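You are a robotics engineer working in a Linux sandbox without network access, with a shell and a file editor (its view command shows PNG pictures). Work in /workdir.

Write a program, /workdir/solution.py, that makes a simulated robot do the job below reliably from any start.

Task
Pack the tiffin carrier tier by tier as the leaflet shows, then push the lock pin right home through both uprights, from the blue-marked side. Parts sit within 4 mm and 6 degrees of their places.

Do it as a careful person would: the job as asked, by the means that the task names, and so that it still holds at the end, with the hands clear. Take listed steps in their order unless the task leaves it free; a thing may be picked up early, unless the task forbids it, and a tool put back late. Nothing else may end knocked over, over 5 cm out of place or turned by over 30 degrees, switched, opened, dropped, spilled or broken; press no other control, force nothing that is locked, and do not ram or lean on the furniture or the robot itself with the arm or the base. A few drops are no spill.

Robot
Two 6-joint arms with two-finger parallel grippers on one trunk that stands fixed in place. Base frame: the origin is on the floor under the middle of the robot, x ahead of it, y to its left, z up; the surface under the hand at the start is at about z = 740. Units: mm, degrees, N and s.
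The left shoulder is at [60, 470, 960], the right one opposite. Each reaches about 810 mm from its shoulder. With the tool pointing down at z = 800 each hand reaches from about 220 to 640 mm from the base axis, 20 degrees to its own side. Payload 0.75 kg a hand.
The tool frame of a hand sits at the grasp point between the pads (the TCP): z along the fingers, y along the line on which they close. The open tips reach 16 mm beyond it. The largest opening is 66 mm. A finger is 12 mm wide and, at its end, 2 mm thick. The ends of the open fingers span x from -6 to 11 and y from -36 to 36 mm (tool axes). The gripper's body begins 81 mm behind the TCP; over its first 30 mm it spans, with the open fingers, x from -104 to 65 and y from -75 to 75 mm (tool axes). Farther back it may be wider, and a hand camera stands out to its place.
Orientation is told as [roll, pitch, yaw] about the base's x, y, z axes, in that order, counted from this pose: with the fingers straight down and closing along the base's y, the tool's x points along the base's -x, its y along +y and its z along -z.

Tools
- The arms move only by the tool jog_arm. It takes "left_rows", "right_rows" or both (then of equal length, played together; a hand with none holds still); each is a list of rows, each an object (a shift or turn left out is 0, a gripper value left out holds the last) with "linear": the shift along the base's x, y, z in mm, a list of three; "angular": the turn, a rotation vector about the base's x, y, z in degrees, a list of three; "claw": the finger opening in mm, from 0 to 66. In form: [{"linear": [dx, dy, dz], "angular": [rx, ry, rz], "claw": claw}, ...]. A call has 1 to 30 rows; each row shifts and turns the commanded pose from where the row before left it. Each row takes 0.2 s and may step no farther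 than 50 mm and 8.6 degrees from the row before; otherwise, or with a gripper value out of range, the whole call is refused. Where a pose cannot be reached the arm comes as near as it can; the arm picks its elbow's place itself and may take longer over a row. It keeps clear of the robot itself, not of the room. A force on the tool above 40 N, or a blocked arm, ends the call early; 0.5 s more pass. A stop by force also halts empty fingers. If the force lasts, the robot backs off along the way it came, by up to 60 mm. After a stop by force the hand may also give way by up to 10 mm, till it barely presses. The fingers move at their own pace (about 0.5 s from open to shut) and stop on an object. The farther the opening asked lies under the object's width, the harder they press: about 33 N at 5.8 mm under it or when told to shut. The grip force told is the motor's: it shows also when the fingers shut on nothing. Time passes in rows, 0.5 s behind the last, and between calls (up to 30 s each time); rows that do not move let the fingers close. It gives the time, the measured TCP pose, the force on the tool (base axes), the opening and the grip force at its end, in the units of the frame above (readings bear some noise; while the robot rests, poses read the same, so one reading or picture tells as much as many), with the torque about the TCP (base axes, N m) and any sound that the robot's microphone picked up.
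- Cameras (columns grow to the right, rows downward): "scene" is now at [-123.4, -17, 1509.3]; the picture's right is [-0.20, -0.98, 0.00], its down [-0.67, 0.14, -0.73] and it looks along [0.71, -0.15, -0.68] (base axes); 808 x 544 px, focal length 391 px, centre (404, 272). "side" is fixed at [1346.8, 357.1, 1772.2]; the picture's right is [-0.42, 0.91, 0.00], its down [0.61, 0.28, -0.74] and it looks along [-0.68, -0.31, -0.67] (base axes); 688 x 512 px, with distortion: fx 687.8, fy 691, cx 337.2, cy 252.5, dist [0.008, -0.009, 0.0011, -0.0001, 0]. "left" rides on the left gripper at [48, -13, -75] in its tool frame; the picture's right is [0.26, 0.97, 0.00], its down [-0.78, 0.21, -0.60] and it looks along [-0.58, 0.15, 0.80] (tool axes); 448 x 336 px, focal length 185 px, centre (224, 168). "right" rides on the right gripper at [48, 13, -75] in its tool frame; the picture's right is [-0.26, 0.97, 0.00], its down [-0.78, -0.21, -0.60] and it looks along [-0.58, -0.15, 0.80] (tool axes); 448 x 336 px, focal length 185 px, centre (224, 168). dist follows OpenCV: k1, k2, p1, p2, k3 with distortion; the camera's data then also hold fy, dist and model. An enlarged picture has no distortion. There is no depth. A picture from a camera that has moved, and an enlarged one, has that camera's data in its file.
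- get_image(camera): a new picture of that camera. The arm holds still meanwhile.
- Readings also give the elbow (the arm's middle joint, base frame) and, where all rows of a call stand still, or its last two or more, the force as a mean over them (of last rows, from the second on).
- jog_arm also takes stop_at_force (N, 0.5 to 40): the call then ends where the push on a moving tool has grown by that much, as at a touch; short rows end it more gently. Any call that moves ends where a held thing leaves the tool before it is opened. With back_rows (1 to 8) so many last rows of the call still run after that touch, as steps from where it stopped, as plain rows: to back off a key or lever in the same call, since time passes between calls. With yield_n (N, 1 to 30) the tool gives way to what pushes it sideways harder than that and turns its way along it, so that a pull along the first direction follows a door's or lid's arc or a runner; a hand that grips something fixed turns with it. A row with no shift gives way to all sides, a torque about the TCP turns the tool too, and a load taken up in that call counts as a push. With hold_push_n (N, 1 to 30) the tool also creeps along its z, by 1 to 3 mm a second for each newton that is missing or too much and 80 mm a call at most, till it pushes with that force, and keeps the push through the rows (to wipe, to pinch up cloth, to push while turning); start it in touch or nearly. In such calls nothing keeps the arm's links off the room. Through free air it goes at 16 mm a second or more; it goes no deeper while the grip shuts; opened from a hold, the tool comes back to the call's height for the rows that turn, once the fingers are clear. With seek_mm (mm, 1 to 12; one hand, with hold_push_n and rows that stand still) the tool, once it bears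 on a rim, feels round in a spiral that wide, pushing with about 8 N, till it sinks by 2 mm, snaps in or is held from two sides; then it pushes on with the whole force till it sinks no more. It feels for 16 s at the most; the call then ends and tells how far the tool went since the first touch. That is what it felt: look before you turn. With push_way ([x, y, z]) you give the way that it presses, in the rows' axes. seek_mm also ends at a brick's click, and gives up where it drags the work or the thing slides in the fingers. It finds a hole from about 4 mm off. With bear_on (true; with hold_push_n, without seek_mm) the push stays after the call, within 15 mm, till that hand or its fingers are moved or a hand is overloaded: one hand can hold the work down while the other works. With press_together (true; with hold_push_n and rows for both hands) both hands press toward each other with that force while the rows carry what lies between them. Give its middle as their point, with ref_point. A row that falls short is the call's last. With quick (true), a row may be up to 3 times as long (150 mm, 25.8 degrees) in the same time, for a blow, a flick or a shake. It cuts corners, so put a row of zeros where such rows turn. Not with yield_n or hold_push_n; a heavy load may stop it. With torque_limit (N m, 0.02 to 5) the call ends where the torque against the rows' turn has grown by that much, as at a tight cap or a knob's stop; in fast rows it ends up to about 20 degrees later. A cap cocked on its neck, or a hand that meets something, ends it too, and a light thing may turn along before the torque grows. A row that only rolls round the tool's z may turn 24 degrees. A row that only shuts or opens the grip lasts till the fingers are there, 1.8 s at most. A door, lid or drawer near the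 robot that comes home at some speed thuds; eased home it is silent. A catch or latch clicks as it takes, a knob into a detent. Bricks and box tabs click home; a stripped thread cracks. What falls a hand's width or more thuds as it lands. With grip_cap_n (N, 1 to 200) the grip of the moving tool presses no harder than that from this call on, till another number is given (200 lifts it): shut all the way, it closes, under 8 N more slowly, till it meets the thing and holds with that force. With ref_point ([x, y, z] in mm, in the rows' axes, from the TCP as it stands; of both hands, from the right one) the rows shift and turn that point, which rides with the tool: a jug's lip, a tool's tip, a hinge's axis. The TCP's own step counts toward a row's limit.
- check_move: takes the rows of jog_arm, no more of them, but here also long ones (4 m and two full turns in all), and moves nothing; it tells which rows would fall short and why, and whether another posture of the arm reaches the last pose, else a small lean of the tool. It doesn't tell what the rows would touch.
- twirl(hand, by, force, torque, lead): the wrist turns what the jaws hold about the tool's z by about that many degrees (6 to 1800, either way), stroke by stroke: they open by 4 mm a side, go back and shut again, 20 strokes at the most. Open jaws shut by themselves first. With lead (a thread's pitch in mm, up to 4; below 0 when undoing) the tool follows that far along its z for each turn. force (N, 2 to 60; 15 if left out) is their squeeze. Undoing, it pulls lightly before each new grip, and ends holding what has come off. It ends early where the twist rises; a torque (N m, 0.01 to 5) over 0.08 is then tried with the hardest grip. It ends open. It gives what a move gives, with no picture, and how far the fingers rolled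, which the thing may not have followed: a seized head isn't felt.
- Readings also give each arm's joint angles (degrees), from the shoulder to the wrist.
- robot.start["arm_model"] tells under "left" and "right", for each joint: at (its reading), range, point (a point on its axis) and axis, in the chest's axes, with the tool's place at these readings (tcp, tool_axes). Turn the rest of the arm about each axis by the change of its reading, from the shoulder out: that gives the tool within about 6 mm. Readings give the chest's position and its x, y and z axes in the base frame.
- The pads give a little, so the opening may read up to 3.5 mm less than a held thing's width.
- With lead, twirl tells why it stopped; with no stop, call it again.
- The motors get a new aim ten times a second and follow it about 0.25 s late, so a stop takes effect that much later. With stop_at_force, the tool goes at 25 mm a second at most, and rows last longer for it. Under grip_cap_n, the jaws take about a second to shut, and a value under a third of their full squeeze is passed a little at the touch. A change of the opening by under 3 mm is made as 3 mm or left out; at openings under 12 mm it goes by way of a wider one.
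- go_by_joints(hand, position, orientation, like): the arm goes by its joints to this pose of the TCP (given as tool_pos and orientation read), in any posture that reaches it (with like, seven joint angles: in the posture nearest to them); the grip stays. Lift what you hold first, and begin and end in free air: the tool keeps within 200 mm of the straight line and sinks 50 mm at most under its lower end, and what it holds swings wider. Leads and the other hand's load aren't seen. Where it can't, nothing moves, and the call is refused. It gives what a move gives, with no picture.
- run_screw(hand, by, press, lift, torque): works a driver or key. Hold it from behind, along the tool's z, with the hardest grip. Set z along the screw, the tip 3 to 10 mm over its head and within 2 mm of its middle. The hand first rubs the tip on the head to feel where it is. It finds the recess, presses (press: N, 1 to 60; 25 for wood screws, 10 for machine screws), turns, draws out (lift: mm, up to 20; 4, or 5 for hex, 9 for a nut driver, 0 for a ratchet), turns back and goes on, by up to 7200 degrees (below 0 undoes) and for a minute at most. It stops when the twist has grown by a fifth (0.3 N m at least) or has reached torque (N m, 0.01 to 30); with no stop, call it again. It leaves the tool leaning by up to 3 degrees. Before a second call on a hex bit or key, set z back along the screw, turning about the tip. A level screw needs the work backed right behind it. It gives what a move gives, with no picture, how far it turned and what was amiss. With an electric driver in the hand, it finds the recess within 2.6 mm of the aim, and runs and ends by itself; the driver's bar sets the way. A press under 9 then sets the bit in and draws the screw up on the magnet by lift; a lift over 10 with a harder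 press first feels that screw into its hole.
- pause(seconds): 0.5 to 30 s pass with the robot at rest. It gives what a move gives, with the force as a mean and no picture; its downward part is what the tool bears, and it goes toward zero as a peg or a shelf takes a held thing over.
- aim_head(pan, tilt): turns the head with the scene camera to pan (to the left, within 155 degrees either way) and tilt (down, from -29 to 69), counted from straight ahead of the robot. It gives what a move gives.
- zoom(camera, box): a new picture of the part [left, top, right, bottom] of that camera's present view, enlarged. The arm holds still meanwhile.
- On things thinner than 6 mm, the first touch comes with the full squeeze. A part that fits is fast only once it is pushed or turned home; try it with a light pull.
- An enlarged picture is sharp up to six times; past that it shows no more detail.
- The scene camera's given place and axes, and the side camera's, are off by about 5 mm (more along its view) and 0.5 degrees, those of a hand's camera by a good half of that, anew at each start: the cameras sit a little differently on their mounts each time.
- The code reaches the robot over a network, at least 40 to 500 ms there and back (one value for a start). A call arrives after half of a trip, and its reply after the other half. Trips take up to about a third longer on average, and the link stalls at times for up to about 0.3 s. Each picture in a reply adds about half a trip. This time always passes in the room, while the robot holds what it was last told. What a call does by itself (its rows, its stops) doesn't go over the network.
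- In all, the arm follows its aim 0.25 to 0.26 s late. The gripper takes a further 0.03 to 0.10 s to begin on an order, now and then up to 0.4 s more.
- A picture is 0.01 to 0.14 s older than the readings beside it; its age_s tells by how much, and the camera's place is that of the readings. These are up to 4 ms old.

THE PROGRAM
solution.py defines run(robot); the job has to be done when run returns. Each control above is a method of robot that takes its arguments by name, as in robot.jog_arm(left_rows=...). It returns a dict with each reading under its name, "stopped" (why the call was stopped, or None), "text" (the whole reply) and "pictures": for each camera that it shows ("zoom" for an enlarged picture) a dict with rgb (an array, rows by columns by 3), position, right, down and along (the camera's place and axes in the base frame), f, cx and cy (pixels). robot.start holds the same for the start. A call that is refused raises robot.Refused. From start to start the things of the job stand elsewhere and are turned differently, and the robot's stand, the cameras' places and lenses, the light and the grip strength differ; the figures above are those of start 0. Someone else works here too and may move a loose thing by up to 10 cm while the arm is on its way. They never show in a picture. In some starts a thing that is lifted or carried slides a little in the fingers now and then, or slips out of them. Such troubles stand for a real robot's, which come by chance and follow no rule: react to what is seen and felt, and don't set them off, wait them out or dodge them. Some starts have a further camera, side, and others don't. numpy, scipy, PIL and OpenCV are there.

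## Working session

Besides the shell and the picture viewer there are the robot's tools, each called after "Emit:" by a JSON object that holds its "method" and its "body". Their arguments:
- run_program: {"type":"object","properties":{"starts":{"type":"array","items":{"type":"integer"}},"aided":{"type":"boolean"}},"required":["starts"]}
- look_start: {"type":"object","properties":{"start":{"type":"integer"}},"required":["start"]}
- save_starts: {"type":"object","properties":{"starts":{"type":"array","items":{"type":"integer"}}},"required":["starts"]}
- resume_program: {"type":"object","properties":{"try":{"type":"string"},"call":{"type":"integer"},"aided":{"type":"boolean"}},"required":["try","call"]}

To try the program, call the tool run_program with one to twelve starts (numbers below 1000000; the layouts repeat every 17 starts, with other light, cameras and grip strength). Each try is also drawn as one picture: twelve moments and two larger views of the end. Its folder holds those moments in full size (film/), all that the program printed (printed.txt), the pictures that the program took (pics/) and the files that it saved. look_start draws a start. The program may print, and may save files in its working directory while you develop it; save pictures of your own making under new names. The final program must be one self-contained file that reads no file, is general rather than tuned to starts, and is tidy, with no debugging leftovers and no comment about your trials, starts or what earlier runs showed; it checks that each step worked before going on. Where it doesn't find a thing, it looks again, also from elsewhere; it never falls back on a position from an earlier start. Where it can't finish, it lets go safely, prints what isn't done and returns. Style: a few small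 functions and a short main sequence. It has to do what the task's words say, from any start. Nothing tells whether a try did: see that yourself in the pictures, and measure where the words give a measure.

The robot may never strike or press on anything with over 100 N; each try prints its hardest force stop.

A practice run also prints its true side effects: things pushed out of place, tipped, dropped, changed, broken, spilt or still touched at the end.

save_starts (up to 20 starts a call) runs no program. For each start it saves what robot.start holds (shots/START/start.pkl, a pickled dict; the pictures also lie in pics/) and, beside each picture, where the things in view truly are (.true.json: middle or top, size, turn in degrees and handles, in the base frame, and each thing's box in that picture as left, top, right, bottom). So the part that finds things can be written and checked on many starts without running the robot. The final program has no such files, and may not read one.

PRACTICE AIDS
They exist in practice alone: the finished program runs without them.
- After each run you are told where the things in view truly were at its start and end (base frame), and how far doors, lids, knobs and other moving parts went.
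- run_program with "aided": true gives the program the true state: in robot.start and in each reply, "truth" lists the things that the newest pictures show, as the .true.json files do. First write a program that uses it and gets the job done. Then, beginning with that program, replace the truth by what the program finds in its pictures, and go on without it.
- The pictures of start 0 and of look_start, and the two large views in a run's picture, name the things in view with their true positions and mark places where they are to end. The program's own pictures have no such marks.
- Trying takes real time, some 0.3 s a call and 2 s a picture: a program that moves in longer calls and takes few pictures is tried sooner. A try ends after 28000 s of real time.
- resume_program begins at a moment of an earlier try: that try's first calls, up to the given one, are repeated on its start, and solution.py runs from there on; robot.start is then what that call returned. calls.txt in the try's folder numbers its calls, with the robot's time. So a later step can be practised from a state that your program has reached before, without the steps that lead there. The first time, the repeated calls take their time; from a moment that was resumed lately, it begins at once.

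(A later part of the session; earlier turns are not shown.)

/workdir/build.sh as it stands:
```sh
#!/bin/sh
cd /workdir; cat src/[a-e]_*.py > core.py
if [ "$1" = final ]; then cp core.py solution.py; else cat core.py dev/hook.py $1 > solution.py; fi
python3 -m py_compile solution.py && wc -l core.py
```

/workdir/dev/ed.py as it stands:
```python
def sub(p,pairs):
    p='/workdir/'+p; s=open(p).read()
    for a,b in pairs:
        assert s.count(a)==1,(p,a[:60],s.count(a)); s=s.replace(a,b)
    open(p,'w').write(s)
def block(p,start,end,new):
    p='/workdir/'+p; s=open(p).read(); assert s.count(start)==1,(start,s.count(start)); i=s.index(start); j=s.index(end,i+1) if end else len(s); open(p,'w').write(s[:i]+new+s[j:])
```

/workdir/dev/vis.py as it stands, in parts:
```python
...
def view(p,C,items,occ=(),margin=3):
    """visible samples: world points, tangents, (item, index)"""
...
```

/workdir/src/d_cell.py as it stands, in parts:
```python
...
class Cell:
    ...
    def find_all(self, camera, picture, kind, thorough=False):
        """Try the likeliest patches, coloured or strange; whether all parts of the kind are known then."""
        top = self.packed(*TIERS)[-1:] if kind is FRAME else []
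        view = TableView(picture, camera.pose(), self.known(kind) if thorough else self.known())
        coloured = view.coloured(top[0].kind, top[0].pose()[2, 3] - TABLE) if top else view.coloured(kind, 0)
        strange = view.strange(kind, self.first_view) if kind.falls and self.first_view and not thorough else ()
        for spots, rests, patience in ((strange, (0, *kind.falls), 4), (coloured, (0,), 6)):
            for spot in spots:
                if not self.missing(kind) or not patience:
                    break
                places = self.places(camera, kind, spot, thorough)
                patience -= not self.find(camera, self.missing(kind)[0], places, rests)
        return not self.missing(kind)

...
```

```bash
cd /workdir && sed -n 301,560p src/e_task.py; cat dev/hook.py; cat dev/sum.py
```

```text
def park(cell, arm):
    """Take an arm out of the head camera's way; with a load, to above where that came from."""
    goal = pose(210, 600 * arm.side, TABLE + 350, rz=40 * arm.side) @ pose(ry=-10) @ DOWN
    if cell.held(arm):
        goal = raised(arm, arm.origin, 240 if in_frame(cell, arm.origin, 200) else 150)
    if arm.miss(goal) > 40:
        travel(cell, arm, goal)


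# -------------------------------------------------------- taking and putting

def gripped(arm, part):
    """Whether the fingers have closed on something as wide as the part."""
    return max(1, part.held_width - 5) < arm.opening < part.held_width + 6


def check_hold(cell, part):
    """Measure how a part lies in the hand, where it may have slid."""
    for shift, cameras in ((0.5, [part.holder.camera]), (4, [part.holder.camera, cell.head])):
        part.loosen(shift, 2.5 * shift)
        if gripped(part.holder, part) and any([cell.look(camera, part)[0] for camera in cameras]):
            return
    raise Trouble('the %s is not seen in the hand' % part.kind.name)


def reach_for(cell, arm, part, grip, distance, tolerance):
    """Look at a part from the hand, then go to that distance from the grip on it."""
    part.loosen(0.3, 0.3)
    if cell.look(arm.camera, part) != [True]:
        cell.refute(part)
        raise Trouble('the %s is not under the hand' % part.kind.name)
    arm.settle(backed_off(part.pose() @ grip.tool, distance), tolerance)


def pick(cell, arm, part, grip):
    """Take a part. Fingers that meet something wider try again higher up; those that meet nothing, deeper."""
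    part.held_width, wide, back = grip.width, grip.width + 16, 0
    park(cell, cell.arms[arm is cell.arms[0]])
    travel(cell, arm, backed_off(part.pose() @ grip.tool, BACK_OFF), opening=wide)
    if not arm.calibrated:
        cell.calibrate(arm)
    for distance in (35, 0):
        reach_for(cell, arm, part, grip, distance, 3)
    for _ in range(3):
        reach_for(cell, arm, part, grip, back, 1.6)
        arm.claw(0)
        if gripped(arm, part):
            arm.origin = arm.pose()
            part.set(part.pose(), 2, holder=arm)
            withdraw(cell, arm, LIFT)
            return check_hold(cell, part)
        back += 1.7 if arm.opening > grip.width else -1.7
        arm.claw(wide)
    raise Trouble('the %s cannot be gripped' % part.kind.name)


def tool_for(arm, part, seat, distance):
    return seat_pose(seat, part, distance) @ inv(part.pose()) @ arm.pose()


def watch(cell, arm, part, seat, shift):
    """Measure the part against the frame and its top tier, which may all have shifted that much."""
    marks = [cell.frame] + cell.packed(*TIERS)[-1:] if seat.holder else []
    for thing in marks[:1] + [part]:
        thing.loosen(shift, 1.5 * shift)
    things = marks + [part]
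    for thing, *seen in zip(things, cell.look(arm.camera, *things), cell.look(cell.head, *things)):
        if marks and not any(seen) and (thing is part or False in seen):
            raise Trouble('the %s is not where it was expected' % thing.kind.name)


def line_up(cell, arm, part, seat, distance, tolerance):
    """Bring the held part to a point on its way in, looking until it is there; whether it came near enough."""
    for look in range(5):
        goal, points = tool_for(arm, part, seat, distance), apply(inv(arm.pose()) @ part.pose(), part.shape.corners[::7])
        way = position(seat_pose(seat, part, 1)) - position(seat_pose(seat, part))
        miss = arm.miss(goal, points, way)
        if miss < 1.3 * tolerance or look == 4 or np.isinf(arm.strain(goal, reserve=0.1)):
            return miss < 3 * tolerance
        arm.settle(goal, tolerance, points, way)
        watch(cell, arm, part, seat, 0.3)


def seated(part, seat, sideways, along):
    off = twist(seat_pose(seat, part), part.pose()) * part.kind.freedom
    if part.kind is PIN:
        return abs(off[0]) < 0.6 * along and norm(off[1:3]) < 4 and norm(off[3:]) < 2.5
    return norm(off[:2]) < sideways and abs(off[2]) < along and norm(off[3:5]) < along and abs(off[5]) < 4.5


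def go_home(cell, arm, part, seat):
    """Go the last stretch, with another go if the part sticks. The pin is pushed; the others are eased in."""
    for goes_left in (2, 1, 0):
        line_up(cell, arm, part, seat, seat.pauses[-1], 1.2)
        arm.move(tool_for(arm, part, seat, -4 if part.kind is PIN else 2), step=2.5, free=part.kind is not PIN)
        watch(cell, arm, part, seat, 1)
        if seated(part, seat, sideways=6, along=3.5 if part.kind is PIN and goes_left else 8):
            return part.kind is PIN or line_up(cell, arm, part, seat, 2.5, 1.0)
        arm.move(tool_for(arm, part, seat, seat.pauses[-1]), step=4, free=False)
    raise Trouble('the %s does not go home' % part.kind.name)


def let_go(cell, arm, part):
    """Open as wide as there is room, and lift the hand off the part."""
    points = obstacles(cell, part)
    openings = [min(part.held_width + spare, 66) for spare in (18, 14, 10, 7)]
    arm.claw(next((wide for wide in openings if clearance(arm, arm.pose(), wide, points) > 2.5), openings[-1]))
    clear = backed_off(arm.pose(), 45) if part.fallen else pose(z=45) @ arm.pose()
    if part.kind is FRAME or part.fallen and lean(part.pose()) < FALLEN_LEAN:
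        part.set(level(part.pose(), TABLE), (6 if part.fallen else 2.5) * FLAT)
    else:
        part.set(part.pose(), 2.5)
    part.moves += 1
    arm.move(clear, step=5, free=False)


def set_down(cell, arm, part, seat):
    """Stand the held part on the table."""
    cell.stale = True
    travel(cell, arm, arm.within_reach(tool_for(arm, part, seat, seat.pauses[0]), 0.7))
    for distance in (seat.pauses[1], seat.pauses[1] / 2, -2.5):
        watch(cell, arm, part, seat, 1.5)
        arm.move(tool_for(arm, part, seat, distance), step=4, free=distance > 0)
    let_go(cell, arm, part)
    watch(cell, arm, part, seat, 1)


def put_in(cell, arm, part, seat):
    """Pack the held part. It counts as packed once it is seen in its seat with the hand off it."""
    def entry(higher):
        return arm.within_reach(pose(z=higher) @ tool_for(arm, part, seat, seat.pauses[0]), 0.7)

    travel(cell, arm, entry(30 if part.kind is PIN else 0))
    check_hold(cell, part)
    watch(cell, arm, part, seat, 0.5)
    arm.settle(entry(0), 3)
    for distance in seat.pauses[1:-1]:
        if not line_up(cell, arm, part, seat, distance, 1.0 if part.kind is PIN and distance in (160, 22) else 2):
            raise Trouble('the %s cannot be lined up' % part.kind.name)
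    go_home(cell, arm, part, seat)
    let_go(cell, arm, part)
    watch(cell, arm, part, seat, 1.2)
    if not seated(part, seat, sideways=min(2.1 + 0.3 * part.moves, 3.2), along=3.5):
        raise Trouble('the %s is not seated' % part.kind.name)
    rest = part.pose() if part.kind is PIN else level(part.pose(), seat_pose(seat, part)[2, 3])
    part.set(rest, 0.8 * FLAT, seat.holder)


def unload(cell, part):
    """Free the hand without a drop: on a free spot of the table, else where the part came from."""
    arm = part.holder
    if arm.opening < 1:
        return part.lose()
    plan = cell.view and out_of_way(cell, [part], cell.frame.pose())
    if plan:
        return set_down(cell, arm, part, plan.seat)
    cell.stale = True
    travel(cell, arm, pose(z=LIFT) @ arm.origin)
    arm.move(arm.origin, step=4, free=False)
    let_go(cell, arm, part)


# ------------------------------------------------------------------- the task

def regroup(cell):
    """Make sure of what is in the hand, take the arms aside and look over the table."""
    if cell.held():
        try:
            check_hold(cell, cell.held())
        except Trouble:
            unload(cell, cell.held())
    for arm in cell.arms:
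        park(cell, arm)
    cell.survey()


def search_for(cell, kind):
    """Look closely for missing parts: with the head, then with the free hands from above the table."""
    if cell.find_all(cell.head, cell.head.overview(), kind, thorough=True):
        return
    for arm in [arm for arm in cell.arms[::-1] if not cell.held(arm)]:
        for x, y in ((300, 430), (450, 430), (430, 130), (300, 130)):
            lookout = pose(x, y * arm.side, TABLE + 290, rz=-20 * arm.side) @ DOWN
            travel(cell, arm, arm.within_reach(lookout, 0.7), opening=60)
            if cell.find_all(arm.camera, arm.camera.overview(), kind, thorough=True):
                return park(cell, arm)
        park(cell, arm)
    raise Stuck('a %s is nowhere to be seen' % kind.name)


def step(cell, kind):
    """Take or put one part, on the way to having one more of this kind packed."""
    if cell.stale:
        regroup(cell)
    for needed in filter(cell.missing, (FRAME, kind)):
        search_for(cell, needed)
    plan = next_plan(cell, kind)
    if not plan:
        if cell.held():
            unload(cell, cell.held())
        else:
            cell.refute(cell.loose(kind)[0])
        raise Trouble('there is no way to pack the %s' % kind.name)
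    if not plan.part.holder:
        pick(cell, plan.arm, plan.part, plan.grip)
    else:
        (put_in if plan.seat.holder else set_down)(cell, plan.arm, plan.part, plan.seat)


def pack(cell, kind):
    """Pack all parts of a kind, looking anew after any trouble."""
    patience = 6 + 2 * kind.count
    for _ in range(50):
        try:
            step(cell, kind)
        except (Trouble, cell.robot.Refused) as trouble:
            print('Looking again:', trouble)
            cell.stale, patience = True, patience - 1
        if len(cell.packed(kind)) == kind.count:
            return
        if not patience:
            break
    raise Stuck('packing the %s did not work out' % kind.name)


def stand_clear(cell):
    """Set down what is still in a hand and take both arms aside."""
    for _ in range(3):
        try:
            if cell.held():
                unload(cell, cell.held())
            for arm in cell.arms:
                park(cell, arm)
            return
        except (Trouble, cell.robot.Refused) as trouble:
            print('While standing clear:', trouble)


def report(cell):
    undone = [kind.name for kind in LEAFLET if len(cell.packed(kind)) < kind.count]
    if undone:
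        print('Not packed:', ', '.join(undone))
    elif False in cell.look(cell.head, cell.frame, *cell.packed(LID, PIN)):
        print('The carrier was packed and locked, but does not look so at the end.')
    else:
        print('The carrier is packed and locked.')


def run(robot):
    cell = Cell(robot)
    try:
        for kind in LEAFLET:
            pack(cell, kind)
    except Stuck as reason:
        print('Giving up:', reason)
    stand_clear(cell)
    report(cell)


# ---- development logging
import time as _time, traceback as _tb, pickle as _pk, builtins as _bi
np.set_printoptions(precision=1,suppress=True,linewidth=220)
_L=open('log.txt','w'); _S=dict(n=0,truth={},pic=None,t=0,data=None,cell=None,fits=[],draw=[])
def _log(*a): _bi.print('%3d %4.0f'%(_S['n'],_S['t']),*a,file=_L,flush=True)
def print(*a): _log('PRINT',*a); _bi.print(_S['n'],*a)
_N={'frame':'tiffin frame','lid':'tiffin lid'}
def _true(part):
    T=part.pose(); k=part.kind; c=T@np.r_[{'frame':(0,0,89.5),'lid':(0,0,13),'rice box':(0,3.1,17),'curry box':(0,3.1,17),'chutney pot':(0,0,17),'lock pin':(78,0,0)}.get(k.name,(0,0,24)),1]
    ts=_S['truth'].get(_N.get(k.name,k.name))
    if not ts: return 'at %s h%.0f l%.0f'%(position(T),heading(T),lean(T))
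    t=min(ts,key=lambda t:norm(t['centre']-c[:3])); m=180 if 'tier' in k.name else 360
    return 'err %s h%.1f l%.1f/%d'%(c[:3]-t['centre'],((heading(T)-t['yaw']+m/2)%m-m/2)*(k.turn>1),lean(T),t['tilt'])
def _flush():
    if _S['data'] is None: return
    im=_S['data']['rgb'].astype(float); im=np.ascontiguousarray((np.clip(im/max(np.percentile(im,98),1),0,1)**.8*255).astype(np.uint8))
    if _S['draw']:
        for u,ok in _S['draw']:
            for p in u-.5: cv2.circle(im,tuple(int(v) for v in np.round(p*16)),14,(255,0,255) if ok else (0,255,255),-1,cv2.LINE_AA,4)
        cv2.putText(im,str(_S['pic']),(4,18),0,.6,(255,255,0),2); cv2.imwrite('o%04d.jpg'%_S['pic'],im[...,::-1],[1,80])
    _S['draw']=[]; _S['data']=None
class _Robot:
    def __init__(s,r): s.r=r; s.start=r.start; s.Refused=r.Refused
    def __getattr__(s,name):
        def f(**k):
            r=getattr(s.r,name)(**k); _S['n']+=1; _S['t']=r.get('t',_S['t'])
            if r.get('truth'):
                d={}
                for t in r['truth']: d.setdefault(t['name'],[]).append(t)
                _S['truth'].update(d)
            if r['pictures'] and name in('zoom','get_image'):
                _flush(); _S['data']=list(r['pictures'].values())[0]; _S['pic']=_S['n']
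            if name=='jog_arm':
                ex=[l for l in r['text'].split('\n') if not l.startswith(('left_','right_','chest','head','t:','left j','right j','taken'))]
                if ex: _log('TEXT',ex)
                h='left' if 'left_rows' in k else 'right'; _S['F']=r[h+'_force']
            return r
        return f
def _wrap(obj,name,before=None,after=None):
    f=obj[name] if isinstance(obj,dict) else getattr(obj,name)
    def g(*a,**k):
        if before: before(*a,**k)
        r=f(*a,**k)
        if after: after(r,*a,**k)
        return r
    obj.__setitem__(name,g) if isinstance(obj,dict) else setattr(obj,name,g)
_G=globals()
_fs=fit_shape
def fit_shape(picture,shape,start,spread,blockers,solid=True):
    r=_fs(picture,shape,start,spread,blockers,solid)
    _S['fits'].append((r,picture,shape,start,spread,blockers,solid)); return r
def _show(tag,ok,part=None,camera=None):
    F=_S['fits']; _S['fits']=[]
    if not F: return
    r,pic,shape,start,spread,blockers,solid=max(F,key=lambda f:f[0].score)
    P,_=visible(pic,shape,r.pose,blockers+[(shape,r.pose)]*solid); _S['draw'].append((pic.project(apply(r.pose,P)),ok))
    _log('  ',tag,ok,'sc',' '.join('%.2f'%x for x in sorted([f[0].score for f in F])[::-1][:3]),'n',r.count,'d',twist(start,r.pose),_true(part) if part else '')
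    names={id(k.shape):k.name for k in KINDS}
    _REC.append(dict(pic=_S['pic'],tag=tag,ok=ok,kind=names.get(id(shape)),start=start,spread=spread,pose=r.pose,score=r.score,blockers=[(names.get(id(s)) or s.tag,T) for s,T in blockers],truth=dict(_S['truth']),cam=camera.pose() if camera else None,f=pic.focal,c=pic.centre))
_REC=[]
_hs=hand_shape
def hand_shape(o,f=False):
    s=_hs(o,f); s.tag=(o,f); return s
forearm_shape().tag='forearm'
def _dump(cell,name):
    st=dict(stock=[(p.known,p.known and p.pose(),p.holder and (p.holder.hand if isinstance(p.holder,Arm) else cell.stock.index(p.holder)),p.moves) for p in cell.stock],fences=cell.fences,
        arms=[(a.joints,a.opening,[cell.belief[k].copy() for k in a.keys()]) for a in cell.arms],view=cell.view and (cell.view.picture.rgb.astype(np.uint8),cell.view.picture.focal,cell.view.picture.centre,cell.view.camera,{cell.stock.index(p):np.packbits(o) for p,o in cell.view.outlines.items()}))
    _pk.dump(st,open(name,'wb'))
_wrap(Cell,'measure',after=lambda r,s,c,p,part:_show('%s/%s'%(c.name,part.kind.name),r,part,c))
_wrap(Cell,'find',after=lambda r,s,c,part,places,*a:_show('find %s %s %s x%d'%(c.name,part.kind.name,places[0],len(places)),bool(r),part if r else None,c))
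_wrap(Cell,'calibrate',after=lambda r,s,arm:_show('fingers',arm.calibrated))
_wrap(Cell,'__init__',after=lambda r,s,robot:_S.update(cell=s))
_wrap(Cell,'survey',after=lambda r,s:(_log('SURVEY missing',[p.kind.name for p in s.stock if not p.known],'fences',len(s.fences)),_dump(s,'cell%04d.pkl'%_S['n'])))
_wrap(Arm,'follow',after=lambda r,s,path,free=True:_log(' move',s.hand,len(path),'to',position(s.pose()),'miss',position(s.pose())-position(s.pose_at(path[-1])),twist(s.pose_at(path[-1]),s.pose())[3:],'q',s.joints.round(),'F',_S['F'],'o',s.opening))
_SERVO=[]
_wrap(Arm,'follow',before=lambda s,path,free=True:_S.update(b=dict(j0=s.joints.copy(),way0=s.way.copy(),trim0=s.trim.copy())),after=lambda r,s,path,free=True:_SERVO.append(dict(_S['b'],n=_S['n'],hand=s.hand,path=np.array(path),free=free,j1=s.joints.copy(),way1=s.way.copy(),aim=joints_for(s.shoulder,s.aim),held=(_S['cell'].held(s) or None) and _S['cell'].held(s).kind.name,F=_S['F'])))
_wrap(Arm,'claw',after=lambda r,s,o:_log(' claw',o,s.opening))
def _pl(p): return p and ('%.1f'%p.cost,p.part.kind.name,p.arm.hand,'lean %.0f'%(180-lean(p.grip.tool)),p.grip.width,position(p.part.pose()),position(seat_pose(p.seat,p.part)),'%.0f'%heading(seat_pose(p.seat,p.part)),'in' if p.seat.holder else 'table %.1f'%p.seat.cost)
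_wrap(_G,'choose',after=lambda p,cell,parts,seats,*a,**k:_log('  choose',parts[0].kind.name,len(seats),_pl(p),k or ''))
_wrap(_G,'next_plan',before=lambda *a:_S.update(c0=_time.process_time()),after=lambda p,cell,kind:(_log('PLAN',_pl(p),'cpu %.0f'%(_time.process_time()-_S['c0'])),(not p or p.cost>5) and _dump(cell,'cell%04d.pkl'%_S['n'])))
_wrap(_G,'tightness',after=lambda r,*a:_log('  tight %.0f'%r))
_wrap(_G,'seated',after=lambda r,part,seat,**k:_log('SEATED' if k['sideways']<6 else 'seated',part.kind.name,r,twist(seat_pose(seat,part),part.pose()),'TRUE',[(t['centre'],t['yaw'],t['tilt'],t['foot_top_z']) for n in ('tiffin frame',_N.get(part.kind.name,part.kind.name)) for t in _S['truth'].get(n,[]) if norm(t['centre'][:2]-position(part.pose())[:2])<90]))
for _n in('pick','put_in','set_down','let_go','regroup','park','line_up','unload','search_for'): _wrap(_G,_n,before=lambda *a,_n=_n,**k:_log(_n.upper(),*[x.kind.name if isinstance(x,Part) else x for x in a if isinstance(x,(Part,int,float))]))
_run=run
def run(robot):
    t0=_time.time(); c0=_time.process_time()
    try: _run(_Robot(robot))
    except BaseException:
        _log(_tb.format_exc()); _bi.print(_tb.format_exc()[-120:])
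    _flush(); _pk.dump(_REC,open('rec.pkl','wb')); _pk.dump(_SERVO,open('servo.pkl','wb')); _log('END real %.0f cpu %.0f'%(_time.time()-t0,_time.process_time()-c0))
import sys,glob,re
for d in sorted(glob.glob('/workdir/runs/%s_*'%sys.argv[1]),key=lambda d:int(d.split('start')[1])):
    try: L=open(d+'/log.txt').read().split('\n')
    except Exception as e: print(d,e); continue
    print('==',d[14:],L[-2][:60])
    for l in L:
        if 'PRINT' in l or 'Error' in l or 'SEATED' in l and 'False' in l or 'TEXT' in l: print('   ',re.sub(r' TRUE.*|; the commanded.*','',l)[:150])
```

```bash
cd /workdir && python3 - <<'E'
import sys; sys.path.insert(0,'dev')
from ed import sub
sub('src/d_cell.py',[("""        strange = view.strange(kind, self.first_view) if kind.falls and self.first_view and not thorough else ()
""","""        handled = any(part.held_width for part in self.stock if part.kind is kind)
        strange = view.strange(kind, self.first_view) if kind.falls and handled and not thorough else ()
""")])
E
./build.sh && cp -r src bak/src_031
```

```text
1696 core.py
```

Emit:
{"method": "run_program", "body": {"starts": [67,68,69,70,71,72,73,74,75,76,77,78], "aided": true}}

```text
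start 67: the program ran to its end; ended at 1020 s after 600 calls; force stops 0; side effects: none; picture: runs/031_start67/film.png
truly, at the start (base frame, mm): tiffin frame middle [475.0, -98.0, 829.0], turned 83.0 degrees; green tier middle [373.0, 143.0, 773.0], turned 41.0 degrees; rice box middle [559.0, -283.0, 766.0], turned -47.0 degrees; rice box middle [494.0, -418.0, 766.0], turned -161.0 degrees; yellow tier middle [382.0, 289.0, 773.0], turned -49.0 degrees; chutney pot middle [350.0, -21.0, 757.0], turned 34.0 degrees; chutney pot middle [366.0, -315.0, 766.0], turned -155.0 degrees; chutney pot middle [389.0, -413.0, 766.0], turned 12.0 degrees; chutney pot middle [720.0, -375.0, 757.0], turned 79.0 degrees; red tier middle [528.0, 279.0, 773.0], turned 41.0 degrees; curry box middle [454.0, -301.0, 766.0], turned -90.0 degrees; curry box middle [609.0, -576.0, 757.0], turned -156.0 degrees; tiffin lid middle [519.0, 133.0, 762.0], turned -94.0 degrees; lock pin middle [313.0, -372.0, 761.0], turned 90.0 degrees; tier board middle [450.0, 211.0, 744.0], turned -94.0 degrees; pot board middle [425.0, -370.0, 750.0], turned -90.0 degrees
truly, at the end (base frame, mm): tiffin frame middle [306.0, -66.0, 829.0], turned -90.0 degrees; green tier middle [306.0, -66.0, 768.0], turned -90.0 degrees; rice box middle [276.0, -65.0, 767.0], turned 90.0 degrees; rice box middle [335.0, -66.0, 767.0], turned -90.0 degrees; yellow tier middle [307.0, -65.0, 811.0], turned -90.0 degrees; chutney pot middle [283.0, -41.0, 810.0], turned 168.0 degrees; chutney pot middle [329.0, -89.0, 810.0], turned 126.0 degrees; chutney pot middle [330.0, -41.0, 810.0], turned 73.0 degrees; chutney pot middle [281.0, -88.0, 810.0], turned -56.0 degrees; red tier middle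 [307.0, -65.0, 854.0], turned -90.0 degrees; curry box middle [336.0, -66.0, 853.0], turned -90.0 degrees; curry box middle [276.0, -66.0, 853.0], turned 90.0 degrees; tiffin lid middle [306.0, -66.0, 886.0], turned -108.0 degrees; lock pin middle [307.0, -71.0, 903.0], turned -121.0 degrees
357 Looking again: the chutney pot is not under the hand
600 The carrier is packed and locked.

start 68: the program ran to its end; ended at 954 s after 615 calls; force stops 0; side effects: none; picture: runs/031_start68/film.png
truly, at the start (base frame, mm): tiffin frame middle [528.0, -103.0, 829.0], turned -121.0 degrees; green tier middle [397.0, 118.0, 773.0], turned 47.0 degrees; rice box middle [398.0, -572.0, 757.0], turned -169.0 degrees; rice box middle [584.0, -439.0, 766.0], turned -90.0 degrees; yellow tier middle [392.0, 264.0, 773.0], turned -43.0 degrees; chutney pot middle [352.0, -58.0, 757.0], turned 2.0 degrees; chutney pot middle [429.0, -345.0, 766.0], turned 83.0 degrees; chutney pot middle [427.0, -406.0, 766.0], turned -90.0 degrees; chutney pot middle [354.0, -163.0, 757.0], turned -118.0 degrees; red tier middle [538.0, 269.0, 773.0], turned 47.0 degrees; curry box middle [548.0, -328.0, 766.0], turned 169.0 degrees; curry box middle [504.0, -439.0, 766.0], turned -90.0 degrees; tiffin lid middle [609.0, 77.0, 762.0], turned -172.0 degrees; lock pin middle [363.0, -372.0, 761.0], turned 93.0 degrees; tier board middle [468.0, 194.0, 744.0], turned -88.0 degrees; pot board middle [475.0, -370.0, 750.0], turned -90.0 degrees
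truly, at the end (base frame, mm): tiffin frame middle [358.0, -35.0, 829.0], turned -120.0 degrees; green tier middle [358.0, -36.0, 768.0], turned 60.0 degrees; rice box middle [385.0, -50.0, 767.0], turned -120.0 degrees; rice box middle [333.0, -21.0, 767.0], turned 60.0 degrees; yellow tier middle [358.0, -36.0, 811.0], turned -120.0 degrees; chutney pot middle [366.0, -69.0, 810.0], turned -71.0 degrees; chutney pot middle [349.0, -3.0, 810.0], turned 159.0 degrees; chutney pot middle [326.0, -44.0, 810.0], turned 121.0 degrees; chutney pot middle [391.0, -28.0, 810.0], turned -132.0 degrees; red tier middle [358.0, -35.0, 854.0], turned 60.0 degrees; curry box middle [333.0, -21.0, 853.0], turned 60.0 degrees; curry box middle [384.0, -51.0, 853.0], turned -120.0 degrees; tiffin lid middle [358.0, -36.0, 886.0], turned 159.0 degrees; lock pin middle [356.0, -41.0, 903.0], turned -65.0 degrees
447 Looking again: the curry box is not seated
615 The carrier is packed and locked.

start 69: the program ran to its end; ended at 1308 s after 675 calls; force stops 0; side effects: none; picture: runs/031_start69/film.png
truly, at the start (base frame, mm): tiffin frame middle [535.0, 14.0, 829.0], turned -37.0 degrees; green tier middle [461.0, 228.0, 773.0], turned 48.0 degrees; rice box middle [667.0, -165.0, 766.0], turned 72.0 degrees; rice box middle [675.0, -396.0, 764.0], turned -34.0 degrees; yellow tier middle [455.0, 373.0, 773.0], turned -42.0 degrees; chutney pot middle [526.0, -484.0, 757.0], turned -173.0 degrees; chutney pot middle [477.0, -234.0, 766.0], turned -90.0 degrees; chutney pot middle [477.0, -306.0, 766.0], turned -90.0 degrees; chutney pot middle [677.0, -289.0, 763.0], turned 92.0 degrees; red tier middle [600.0, 380.0, 773.0], turned 48.0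 degrees; curry box middle [554.0, -201.0, 766.0], turned -90.0 degrees; curry box middle [554.0, -339.0, 766.0], turned -90.0 degrees; tiffin lid middle [607.0, 234.0, 762.0], turned -87.0 degrees; lock pin middle [413.0, -272.0, 761.0], turned 91.0 degrees; pot board middle [525.0, -270.0, 750.0], turned -90.0 degrees
truly, at the end (base frame, mm): tiffin frame middle [392.0, -39.0, 829.0], turned -91.0 degrees; green tier middle [392.0, -39.0, 768.0], turned -91.0 degrees; rice box middle [422.0, -39.0, 767.0], turned -90.0 degrees; rice box middle [363.0, -39.0, 767.0], turned 89.0 degrees; yellow tier middle [393.0, -39.0, 811.0], turned -90.0 degrees; chutney pot middle [418.0, -16.0, 810.0], turned -113.0 degrees; chutney pot middle [415.0, -64.0, 810.0], turned 179.0 degrees; chutney pot middle [369.0, -15.0, 810.0], turned -1.0 degrees; chutney pot middle [368.0, -64.0, 810.0], turned 62.0 degrees; red tier middle [393.0, -39.0, 854.0], turned -91.0 degrees; curry box middle [422.0, -40.0, 853.0], turned -90.0 degrees; curry box middle [364.0, -38.0, 853.0], turned 89.0 degrees; tiffin lid middle [391.0, -39.0, 886.0], turned -118.0 degrees; lock pin middle [392.0, -45.0, 903.0], turned -119.0 degrees
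675 The carrier is packed and locked.

start 70: the program ran to its end; ended at 1078 s after 702 calls; force stops 0; side effects: none; picture: runs/031_start70/film.png
truly, at the start (base frame, mm): tiffin frame middle [487.0, -76.0, 829.0], turned -170.0 degrees; green tier middle [419.0, 157.0, 773.0], turned 161.0 degrees; rice box middle [580.0, -254.0, 766.0], turned -87.0 degrees; rice box middle [651.0, -510.0, 757.0], turned 26.0 degrees; yellow tier middle [397.0, 417.0, 770.0], turned 0.0 degrees; chutney pot middle [349.0, -90.0, 757.0], turned -45.0 degrees; chutney pot middle [425.0, -297.0, 766.0], turned -87.0 degrees; chutney pot middle [429.0, -368.0, 766.0], turned -87.0 degrees; chutney pot middle [623.0, -147.0, 757.0], turned 97.0 degrees; red tier middle [624.0, 279.0, 772.0], turned 173.0 degrees; curry box middle [500.0, -259.0, 766.0], turned -87.0 degrees; curry box middle [395.0, -506.0, 761.0], turned -155.0 degrees; tiffin lid middle [590.0, 140.0, 762.0], turned -90.0 degrees; lock pin middle [363.0, -338.0, 761.0], turned 95.0 degrees; pot board middle [475.0, -330.0, 750.0], turned -87.0 degrees; tier board middle [471.0, 234.0, 744.0], turned -97.0 degrees
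truly, at the end (base frame, mm): tiffin frame middle [351.0, -24.0, 829.0], turned -120.0 degrees; green tier middle [351.0, -23.0, 768.0], turned -120.0 degrees; rice box middle [378.0, -38.0, 767.0], turned -120.0 degrees; rice box middle [326.0, -9.0, 767.0], turned 60.0 degrees; yellow tier middle [352.0, -24.0, 811.0], turned -119.0 degrees; chutney pot middle [318.0, -33.0, 810.0], turned -18.0 degrees; chutney pot middle [387.0, -14.0, 810.0], turned -71.0 degrees; chutney pot middle [343.0, 10.0, 810.0], turned 4.0 degrees; chutney pot middle [361.0, -57.0, 810.0], turned -7.0 degrees; red tier middle [351.0, -24.0, 854.0], turned -120.0 degrees; curry box middle [325.0, -9.0, 853.0], turned 60.0 degrees; curry box middle [377.0, -38.0, 853.0], turned -120.0 degrees; tiffin lid middle [352.0, -24.0, 886.0], turned -120.0 degrees; lock pin middle [349.0, -29.0, 903.0], turned -152.0 degrees
410 Looking again: the chutney pot is not seated
590 Looking again: the left arm was stopped: stopped in row 6 (left hand): the held thing left the tool; the commanded pose is now the measured one
702 The carrier is packed and locked.

start 71: the program ran to its end; ended at 1407 s after 699 calls; force stops 0; side effects: none; picture: runs/031_start71/film.png
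truly, at the start (base frame, mm): tiffin frame middle [490.0, -77.0, 829.0], turned 11.0 degrees; green tier middle [452.0, 177.0, 773.0], turned 47.0 degrees; rice box middle [634.0, -54.0, 757.0], turned 85.0 degrees; rice box middle [655.0, -413.0, 762.0], turned -174.0 degrees; yellow tier middle [446.0, 323.0, 773.0], turned -43.0 degrees; chutney pot middle [631.0, -324.0, 762.0], turned -22.0 degrees; chutney pot middle [427.0, -284.0, 766.0], turned -90.0 degrees; chutney pot middle [440.0, -344.0, 766.0], turned -2.0 degrees; chutney pot middle [665.0, -219.0, 757.0], turned 62.0 degrees; red tier middle [592.0, 329.0, 773.0], turned 47.0 degrees; curry box middle [504.0, -251.0, 766.0], turned -90.0 degrees; curry box middle [464.0, -516.0, 757.0], turned -28.0 degrees; tiffin lid middle [598.0, 182.0, 762.0], turned -88.0 degrees; lock pin middle [363.0, -322.0, 761.0], turned 91.0 degrees; tier board middle [522.0, 253.0, 744.0], turned -88.0 degrees; pot board middle [475.0, -320.0, 750.0], turned -90.0 degrees
truly, at the end (base frame, mm): tiffin frame middle [349.0, -53.0, 829.0], turned -89.0 degrees; green tier middle [349.0, -54.0, 768.0], turned -89.0 degrees; rice box middle [320.0, -54.0, 767.0], turned 91.0 degrees; rice box middle [377.0, -53.0, 767.0], turned -90.0 degrees; yellow tier middle [349.0, -54.0, 811.0], turned -89.0 degrees; chutney pot middle [326.0, -30.0, 810.0], turned 117.0 degrees; chutney pot middle [373.0, -77.0, 810.0], turned 166.0 degrees; chutney pot middle [372.0, -29.0, 810.0], turned 29.0 degrees; chutney pot middle [326.0, -77.0, 810.0], turned -116.0 degrees; red tier middle [349.0, -54.0, 854.0], turned -89.0 degrees; curry box middle [319.0, -54.0, 853.0], turned 90.0 degrees; curry box middle [378.0, -53.0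, 853.0], turned -89.0 degrees; tiffin lid middle [348.0, -54.0, 886.0], turned -132.0 degrees; lock pin middle [349.0, -59.0, 903.0], turned -82.0 degrees
264 Looking again: the rice box is not seated
572 Looking again: the curry box is not seated
699 The carrier is packed and locked.

start 72: the program ran to its end; ended at 1563 s after 826 calls; force stops 0; side effects: none; picture: runs/031_start72/film.png
truly, at the start (base frame, mm): tiffin frame middle [405.0, 74.0, 829.0], turned -103.0 degrees; green tier middle [304.0, 262.0, 772.0], turned -85.0 degrees; rice box middle [581.0, 95.0, 757.0], turned 94.0 degrees; rice box middle [531.0, -347.0, 761.0], turned -123.0 degrees; yellow tier middle [352.0, 483.0, 773.0], turned -45.0 degrees; chutney pot middle [283.0, 15.0, 757.0], turned -102.0 degrees; chutney pot middle [367.0, -111.0, 766.0], turned -137.0 degrees; chutney pot middle [399.0, -209.0, 766.0], turned 36.0 degrees; chutney pot middle [666.0, -265.0, 757.0], turned 12.0 degrees; red tier middle [498.0, 483.0, 773.0], turned 45.0 degrees; curry box middle [454.0, -101.0, 766.0], turned -90.0 degrees; curry box middle [370.0, -391.0, 757.0], turned -166.0 degrees; tiffin lid middle [498.0, 337.0, 762.0], turned -90.0 degrees; lock pin middle [313.0, -172.0, 761.0], turned 92.0 degrees; pot board middle [425.0, -170.0, 750.0], turned -90.0 degrees; tier board middle [425.0, 410.0, 744.0], turned -90.0 degrees
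truly, at the end (base frame, mm): tiffin frame middle [348.0, -164.0, 847.0], turned -87.0 degrees; green tier middle [338.0, -163.0, 787.0], turned -87.0 degrees; rice box middle [368.0, -158.0, 781.0], turned -84.0 degrees; rice box middle [311.0, -162.0, 790.0], turned 93.0 degrees; yellow tier middle [346.0, -163.0, 829.0], turned -87.0 degrees; chutney pot middle [375.0, -183.0, 823.0], turned -98.0 degrees; chutney pot middle [370.0, -135.0, 824.0], turned -133.0 degrees; chutney pot middle [322.0, -136.0, 832.0], turned 142.0 degrees; chutney pot middle [325.0, -187.0, 831.0], turned -17.0 degrees; red tier middle [353.0, -162.0, 871.0], turned -87.0 degrees; curry box middle [381.0, -158.0, 866.0], turned -87.0 degrees; curry box middle [325.0, -162.0, 875.0], turned 93.0 degrees; tiffin lid middle [359.0, -162.0, 903.0], turned -114.0 degrees; lock pin middle [361.0, -170.0, 919.0], turned 2.0 degrees
651 Looking again: the lock pin cannot be lined up
696 Looking again: the lock pin is not seated
744 Looking again: the lock pin cannot be lined up
754 Looking again: the frame is not where it was expected
765 Looking again: the frame is not where it was expected
772 Looking again: the right arm was stopped: stopped in row 11 (right hand): the held thing left the tool; the commanded pose is now the measured one
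826 The carrier is packed and locked.

start 73: the program ran to its end; ended at 1350 s after 720 calls; force stops 0; side effects: none; picture: runs/031_start73/film.png
truly, at the start (base frame, mm): tiffin frame middle [457.0, 74.0, 829.0], turned -19.0 degrees; green tier middle [360.0, 295.0, 773.0], turned 42.0 degrees; rice box middle [623.0, 106.0, 757.0], turned -74.0 degrees; rice box middle [689.0, -343.0, 757.0], turned 141.0 degrees; yellow tier middle [368.0, 440.0, 773.0], turned -48.0 degrees; chutney pot middle [316.0, -75.0, 757.0], turned -37.0 degrees; chutney pot middle [435.0, -169.0, 766.0], turned -88.0 degrees; chutney pot middle [437.0, -240.0, 766.0], turned -88.0 degrees; chutney pot middle [490.0, -448.0, 757.0], turned 171.0 degrees; red tier middle [514.0, 432.0, 773.0], turned 42.0 degrees; curry box middle [512.0, -133.0, 766.0], turned -89.0 degrees; curry box middle [528.0, -327.0, 766.0], turned 66.0 degrees; tiffin lid middle [506.0, 286.0, 762.0], turned -93.0 degrees; lock pin middle [372.0, -208.0, 761.0], turned 94.0 degrees; pot board middle [484.0, -203.0, 750.0], turned -88.0 degrees; tier board middle [437.0, 363.0, 744.0], turned -93.0 degrees
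truly, at the end (base frame, mm): tiffin frame middle [349.0, -2.0, 829.0], turned -105.0 degrees; green tier middle [349.0, -1.0, 768.0], turned -105.0 degrees; rice box middle [378.0, -9.0, 767.0], turned -105.0 degrees; rice box middle [322.0, 6.0, 767.0], turned 75.0 degrees; yellow tier middle [349.0, -1.0, 811.0], turned -104.0 degrees; chutney pot middle [320.0, -20.0, 810.0], turned 135.0 degrees; chutney pot middle [365.0, -30.0, 810.0], turned 162.0 degrees; chutney pot middle [332.0, 30.0, 810.0], turned -13.0 degrees; chutney pot middle [378.0, 16.0, 810.0], turned -144.0 degrees; red tier middle [350.0, -2.0, 854.0], turned -104.0 degrees; curry box middle [378.0, -8.0, 853.0], turned -104.0 degrees; curry box middle [321.0, 6.0, 853.0], turned 76.0 degrees; tiffin lid middle [350.0, -2.0, 886.0], turned -138.0 degrees; lock pin middle [347.0, -7.0, 903.0], turned -67.0 degrees
35 Looking again: the right arm was stopped: stopped in row 7 (right hand): the held thing left the tool; the commanded pose is now the measured one
720 The carrier is packed and locked.

start 74: the program ran to its end; ended at 1129 s after 718 calls; force stops 0; side effects: none; picture: runs/031_start74/film.png
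truly, at the start (base frame, mm): tiffin frame middle [512.0, 30.0, 829.0], turned 62.0 degrees; green tier middle [347.0, 286.0, 773.0], turned 42.0 degrees; rice box middle [534.0, -151.0, 766.0], turned -90.0 degrees; rice box middle [636.0, -326.0, 757.0], turned 0.0 degrees; yellow tier middle [355.0, 431.0, 773.0], turned -48.0 degrees; chutney pot middle [346.0, -71.0, 762.0], turned 166.0 degrees; chutney pot middle [377.0, -184.0, 766.0], turned -90.0 degrees; chutney pot middle [377.0, -256.0, 766.0], turned -90.0 degrees; chutney pot middle [403.0, -426.0, 757.0], turned 97.0 degrees; red tier middle [501.0, 423.0, 773.0], turned 42.0 degrees; curry box middle [454.0, -151.0, 766.0], turned -90.0 degrees; curry box middle [508.0, -393.0, 763.0], turned 84.0 degrees; tiffin lid middle [542.0, 215.0, 762.0], turned -107.0 degrees; lock pin middle [313.0, -222.0, 761.0], turned 93.0 degrees; pot board middle [425.0, -220.0, 750.0], turned -90.0 degrees; tier board middle [424.0, 354.0, 744.0], turned -93.0 degrees
truly, at the end (base frame, mm): tiffin frame middle [320.0, 118.0, 829.0], turned -110.0 degrees; green tier middle [320.0, 118.0, 768.0], turned -111.0 degrees; rice box middle [292.0, 129.0, 767.0], turned 69.0 degrees; rice box middle [347.0, 107.0, 767.0], turned -111.0 degrees; yellow tier middle [320.0, 117.0, 811.0], turned -110.0 degrees; chutney pot middle [335.0, 86.0, 810.0], turned -34.0 degrees; chutney pot middle [352.0, 133.0, 810.0], turned -94.0 degrees; chutney pot middle [306.0, 148.0, 810.0], turned -19.0 degrees; chutney pot middle [289.0, 103.0, 810.0], turned -88.0 degrees; red tier middle [321.0, 117.0, 854.0], turned -110.0 degrees; curry box middle [349.0, 107.0, 853.0], turned -110.0 degrees; curry box middle [293.0, 127.0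, 853.0], turned 70.0 degrees; tiffin lid middle [321.0, 117.0, 886.0], turned -143.0 degrees; lock pin middle [318.0, 112.0, 903.0], turned -167.0 degrees
607 Looking again: the lock pin cannot be lined up
640 Looking again: the lock pin cannot be lined up
670 Looking again: the lock pin cannot be lined up
718 The carrier is packed and locked.

start 75: the program ran to its end; ended at 1117 s after 633 calls; force stops 0; side effects: none; picture: runs/031_start75/film.png
truly, at the start (base frame, mm): tiffin frame middle [547.0, -54.0, 829.0], turned 81.0 degrees; green tier middle [402.0, 187.0, 773.0], turned 45.0 degrees; rice box middle [632.0, -288.0, 764.0], turned -4.0 degrees; rice box middle [597.0, -379.0, 766.0], turned -25.0 degrees; yellow tier middle [402.0, 333.0, 773.0], turned -45.0 degrees; chutney pot middle [602.0, -176.0, 764.0], turned -120.0 degrees; chutney pot middle [427.0, -284.0, 766.0], turned -90.0 degrees; chutney pot middle [471.0, -351.0, 766.0], turned -155.0 degrees; chutney pot middle [377.0, -503.0, 757.0], turned 81.0 degrees; red tier middle [548.0, 333.0, 773.0], turned 45.0 degrees; curry box middle [504.0, -251.0, 766.0], turned -90.0 degrees; curry box middle [493.0, -502.0, 762.0], turned -87.0 degrees; tiffin lid middle [548.0, 187.0, 762.0], turned -90.0 degrees; lock pin middle [363.0, -322.0, 761.0], turned 87.0 degrees; tier board middle [475.0, 260.0, 744.0], turned -90.0 degrees; pot board middle [475.0, -320.0, 750.0], turned -90.0 degrees
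truly, at the end (base frame, mm): tiffin frame middle [348.0, -59.0, 829.0], turned -120.0 degrees; green tier middle [349.0, -59.0, 768.0], turned -119.0 degrees; rice box middle [324.0, -44.0, 767.0], turned 61.0 degrees; rice box middle [374.0, -73.0, 767.0], turned -119.0 degrees; yellow tier middle [349.0, -59.0, 811.0], turned -120.0 degrees; chutney pot middle [316.0, -69.0, 810.0], turned 48.0 degrees; chutney pot middle [381.0, -51.0, 810.0], turned -105.0 degrees; chutney pot middle [341.0, -26.0, 810.0], turned -94.0 degrees; chutney pot middle [358.0, -92.0, 810.0], turned -52.0 degrees; red tier middle [348.0, -60.0, 854.0], turned -120.0 degrees; curry box middle [323.0, -44.0, 853.0], turned 60.0 degrees; curry box middle [375.0, -74.0, 853.0], turned -120.0 degrees; tiffin lid middle [349.0, -60.0, 886.0], turned -120.0 degrees; lock pin middle [346.0, -64.0, 903.0], turned -75.0 degrees
293 Looking again: the chutney pot is not under the hand
633 The carrier is packed and locked.

start 76: the program ran to its end; ended at 1047 s after 632 calls; force stops 0; side effects: none; picture: runs/031_start76/film.png
truly, at the start (base frame, mm): tiffin frame middle [552.0, 30.0, 829.0], turned 98.0 degrees; green tier middle [393.0, 276.0, 773.0], turned 47.0 degrees; rice box middle [379.0, 32.0, 757.0], turned 50.0 degrees; rice box middle [608.0, -312.0, 766.0], turned -56.0 degrees; yellow tier middle [387.0, 422.0, 773.0], turned -43.0 degrees; chutney pot middle [298.0, -250.0, 757.0], turned -2.0 degrees; chutney pot middle [427.0, -184.0, 766.0], turned -90.0 degrees; chutney pot middle [465.0, -261.0, 766.0], turned -62.0 degrees; chutney pot middle [421.0, -418.0, 757.0], turned 4.0 degrees; red tier middle [533.0, 428.0, 773.0], turned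 47.0 degrees; curry box middle [504.0, -151.0, 766.0], turned -90.0 degrees; curry box middle [532.0, -424.0, 757.0], turned 167.0 degrees; tiffin lid middle [539.0, 282.0, 762.0], turned -88.0 degrees; lock pin middle [363.0, -222.0, 761.0], turned 91.0 degrees; pot board middle [475.0, -220.0, 750.0], turned -90.0 degrees; tier board middle [463.0, 352.0, 744.0], turned -88.0 degrees
truly, at the end (base frame, mm): tiffin frame middle [346.0, -10.0, 829.0], turned -120.0 degrees; green tier middle [347.0, -11.0, 768.0], turned -120.0 degrees; rice box middle [321.0, 4.0, 767.0], turned 61.0 degrees; rice box middle [372.0, -25.0, 767.0], turned -120.0 degrees; yellow tier middle [347.0, -11.0, 811.0], turned -120.0 degrees; chutney pot middle [313.0, -20.0, 810.0], turned -152.0 degrees; chutney pot middle [338.0, 23.0, 810.0], turned -31.0 degrees; chutney pot middle [379.0, -2.0, 810.0], turned -62.0 degrees; chutney pot middle [354.0, -44.0, 810.0], turned -85.0 degrees; red tier middle [347.0, -10.0, 854.0], turned -120.0 degrees; curry box middle [321.0, 6.0, 853.0], turned 60.0 degrees; curry box middle [372.0, -25.0, 853.0], turned -120.0 degrees; tiffin lid middle [347.0, -11.0, 886.0], turned -132.0 degrees; lock pin middle [343.0, -15.0, 903.0], turned -141.0 degrees
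632 The carrier is packed and locked.

start 77: the program ran to its end; ended at 873 s after 581 calls; force stops 0; side effects: none; picture: runs/031_start77/film.png
truly, at the start (base frame, mm): tiffin frame middle [453.0, -14.0, 829.0], turned 13.0 degrees; green tier middle [351.0, 189.0, 773.0], turned 43.0 degrees; rice box middle [563.0, -181.0, 766.0], turned 141.0 degrees; rice box middle [537.0, -369.0, 766.0], turned -87.0 degrees; yellow tier middle [355.0, 335.0, 773.0], turned -47.0 degrees; chutney pot middle [697.0, -396.0, 757.0], turned 24.0 degrees; chutney pot middle [375.0, -272.0, 766.0], turned -87.0 degrees; chutney pot middle [378.0, -344.0, 766.0], turned -87.0 degrees; chutney pot middle [378.0, -205.0, 766.0], turned 65.0 degrees; red tier middle [501.0, 331.0, 773.0], turned 43.0 degrees; curry box middle [450.0, -235.0, 766.0], turned -87.0 degrees; curry box middle [330.0, -503.0, 757.0], turned -175.0 degrees; tiffin lid middle [497.0, 185.0, 762.0], turned -92.0 degrees; lock pin middle [313.0, -313.0, 761.0], turned 95.0 degrees; pot board middle [424.0, -305.0, 750.0], turned -87.0 degrees; tier board middle [426.0, 260.0, 744.0], turned -92.0 degrees
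truly, at the end (base frame, mm): tiffin frame middle [312.0, -50.0, 829.0], turned -89.0 degrees; green tier middle [312.0, -50.0, 768.0], turned -90.0 degrees; rice box middle [341.0, -49.0, 767.0], turned -90.0 degrees; rice box middle [284.0, -49.0, 767.0], turned 90.0 degrees; yellow tier middle [311.0, -50.0, 811.0], turned -89.0 degrees; chutney pot middle [288.0, -74.0, 810.0], turned -110.0 degrees; chutney pot middle [288.0, -26.0, 810.0], turned 4.0 degrees; chutney pot middle [336.0, -74.0, 810.0], turned -146.0 degrees; chutney pot middle [336.0, -26.0, 810.0], turned 96.0 degrees; red tier middle [312.0, -50.0, 854.0], turned -89.0 degrees; curry box middle [342.0, -49.0, 853.0], turned -89.0 degrees; curry box middle [283.0, -50.0, 853.0], turned 92.0 degrees; tiffin lid middle [311.0, -50.0, 886.0], turned -121.0 degrees; lock pin middle [313.0, -55.0, 903.0], turned -140.0 degrees
581 The carrier is packed and locked.

start 78: the program ran to its end; ended at 1565 s after 831 calls; force stops 0; side effects: none; picture: runs/031_start78/film.png
truly, at the start (base frame, mm): tiffin frame middle [560.0, -58.0, 829.0], turned 146.0 degrees; green tier middle [376.0, 165.0, 773.0], turned 169.0 degrees; rice box middle [370.0, -151.0, 757.0], turned 177.0 degrees; rice box middle [645.0, -438.0, 762.0], turned -51.0 degrees; yellow tier middle [349.0, 342.0, 773.0], turned 89.0 degrees; chutney pot middle [363.0, 8.0, 757.0], turned -20.0 degrees; chutney pot middle [417.0, -306.0, 766.0], turned 178.0 degrees; chutney pot middle [495.0, -369.0, 766.0], turned 1.0 degrees; chutney pot middle [344.0, -498.0, 757.0], turned 127.0 degrees; red tier middle [554.0, 330.0, 773.0], turned 40.0 degrees; curry box middle [504.0, -251.0, 766.0],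 turned -90.0 degrees; curry box middle [512.0, -494.0, 762.0], turned 96.0 degrees; tiffin lid middle [540.0, 185.0, 762.0], turned -95.0 degrees; lock pin middle [363.0, -322.0, 761.0], turned 91.0 degrees; tier board middle [475.0, 265.0, 744.0], turned -95.0 degrees; pot board middle [475.0, -320.0, 750.0], turned -90.0 degrees
truly, at the end (base frame, mm): tiffin frame middle [359.0, -29.0, 829.0], turned -120.0 degrees; green tier middle [359.0, -28.0, 768.0], turned 61.0 degrees; rice box middle [334.0, -14.0, 767.0], turned 61.0 degrees; rice box middle [386.0, -43.0, 767.0], turned -119.0 degrees; yellow tier middle [360.0, -29.0, 811.0], turned 60.0 degrees; chutney pot middle [369.0, -62.0, 810.0], turned 27.0 degrees; chutney pot middle [353.0, 3.0, 810.0], turned -122.0 degrees; chutney pot middle [392.0, -19.0, 810.0], turned 16.0 degrees; chutney pot middle [327.0, -38.0, 810.0], turned -71.0 degrees; red tier middle [360.0, -29.0, 854.0], turned -120.0 degrees; curry box middle [336.0, -15.0, 853.0], turned 60.0 degrees; curry box middle [385.0, -44.0, 853.0], turned -120.0 degrees; tiffin lid middle [361.0, -30.0, 886.0], turned -126.0 degrees; lock pin middle [357.0, -34.0, 903.0], turned -143.0 degrees
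76 Looking again: the rice box is not under the hand
685 Looking again: the curry box is not seated
831 The carrier is packed and locked.
```

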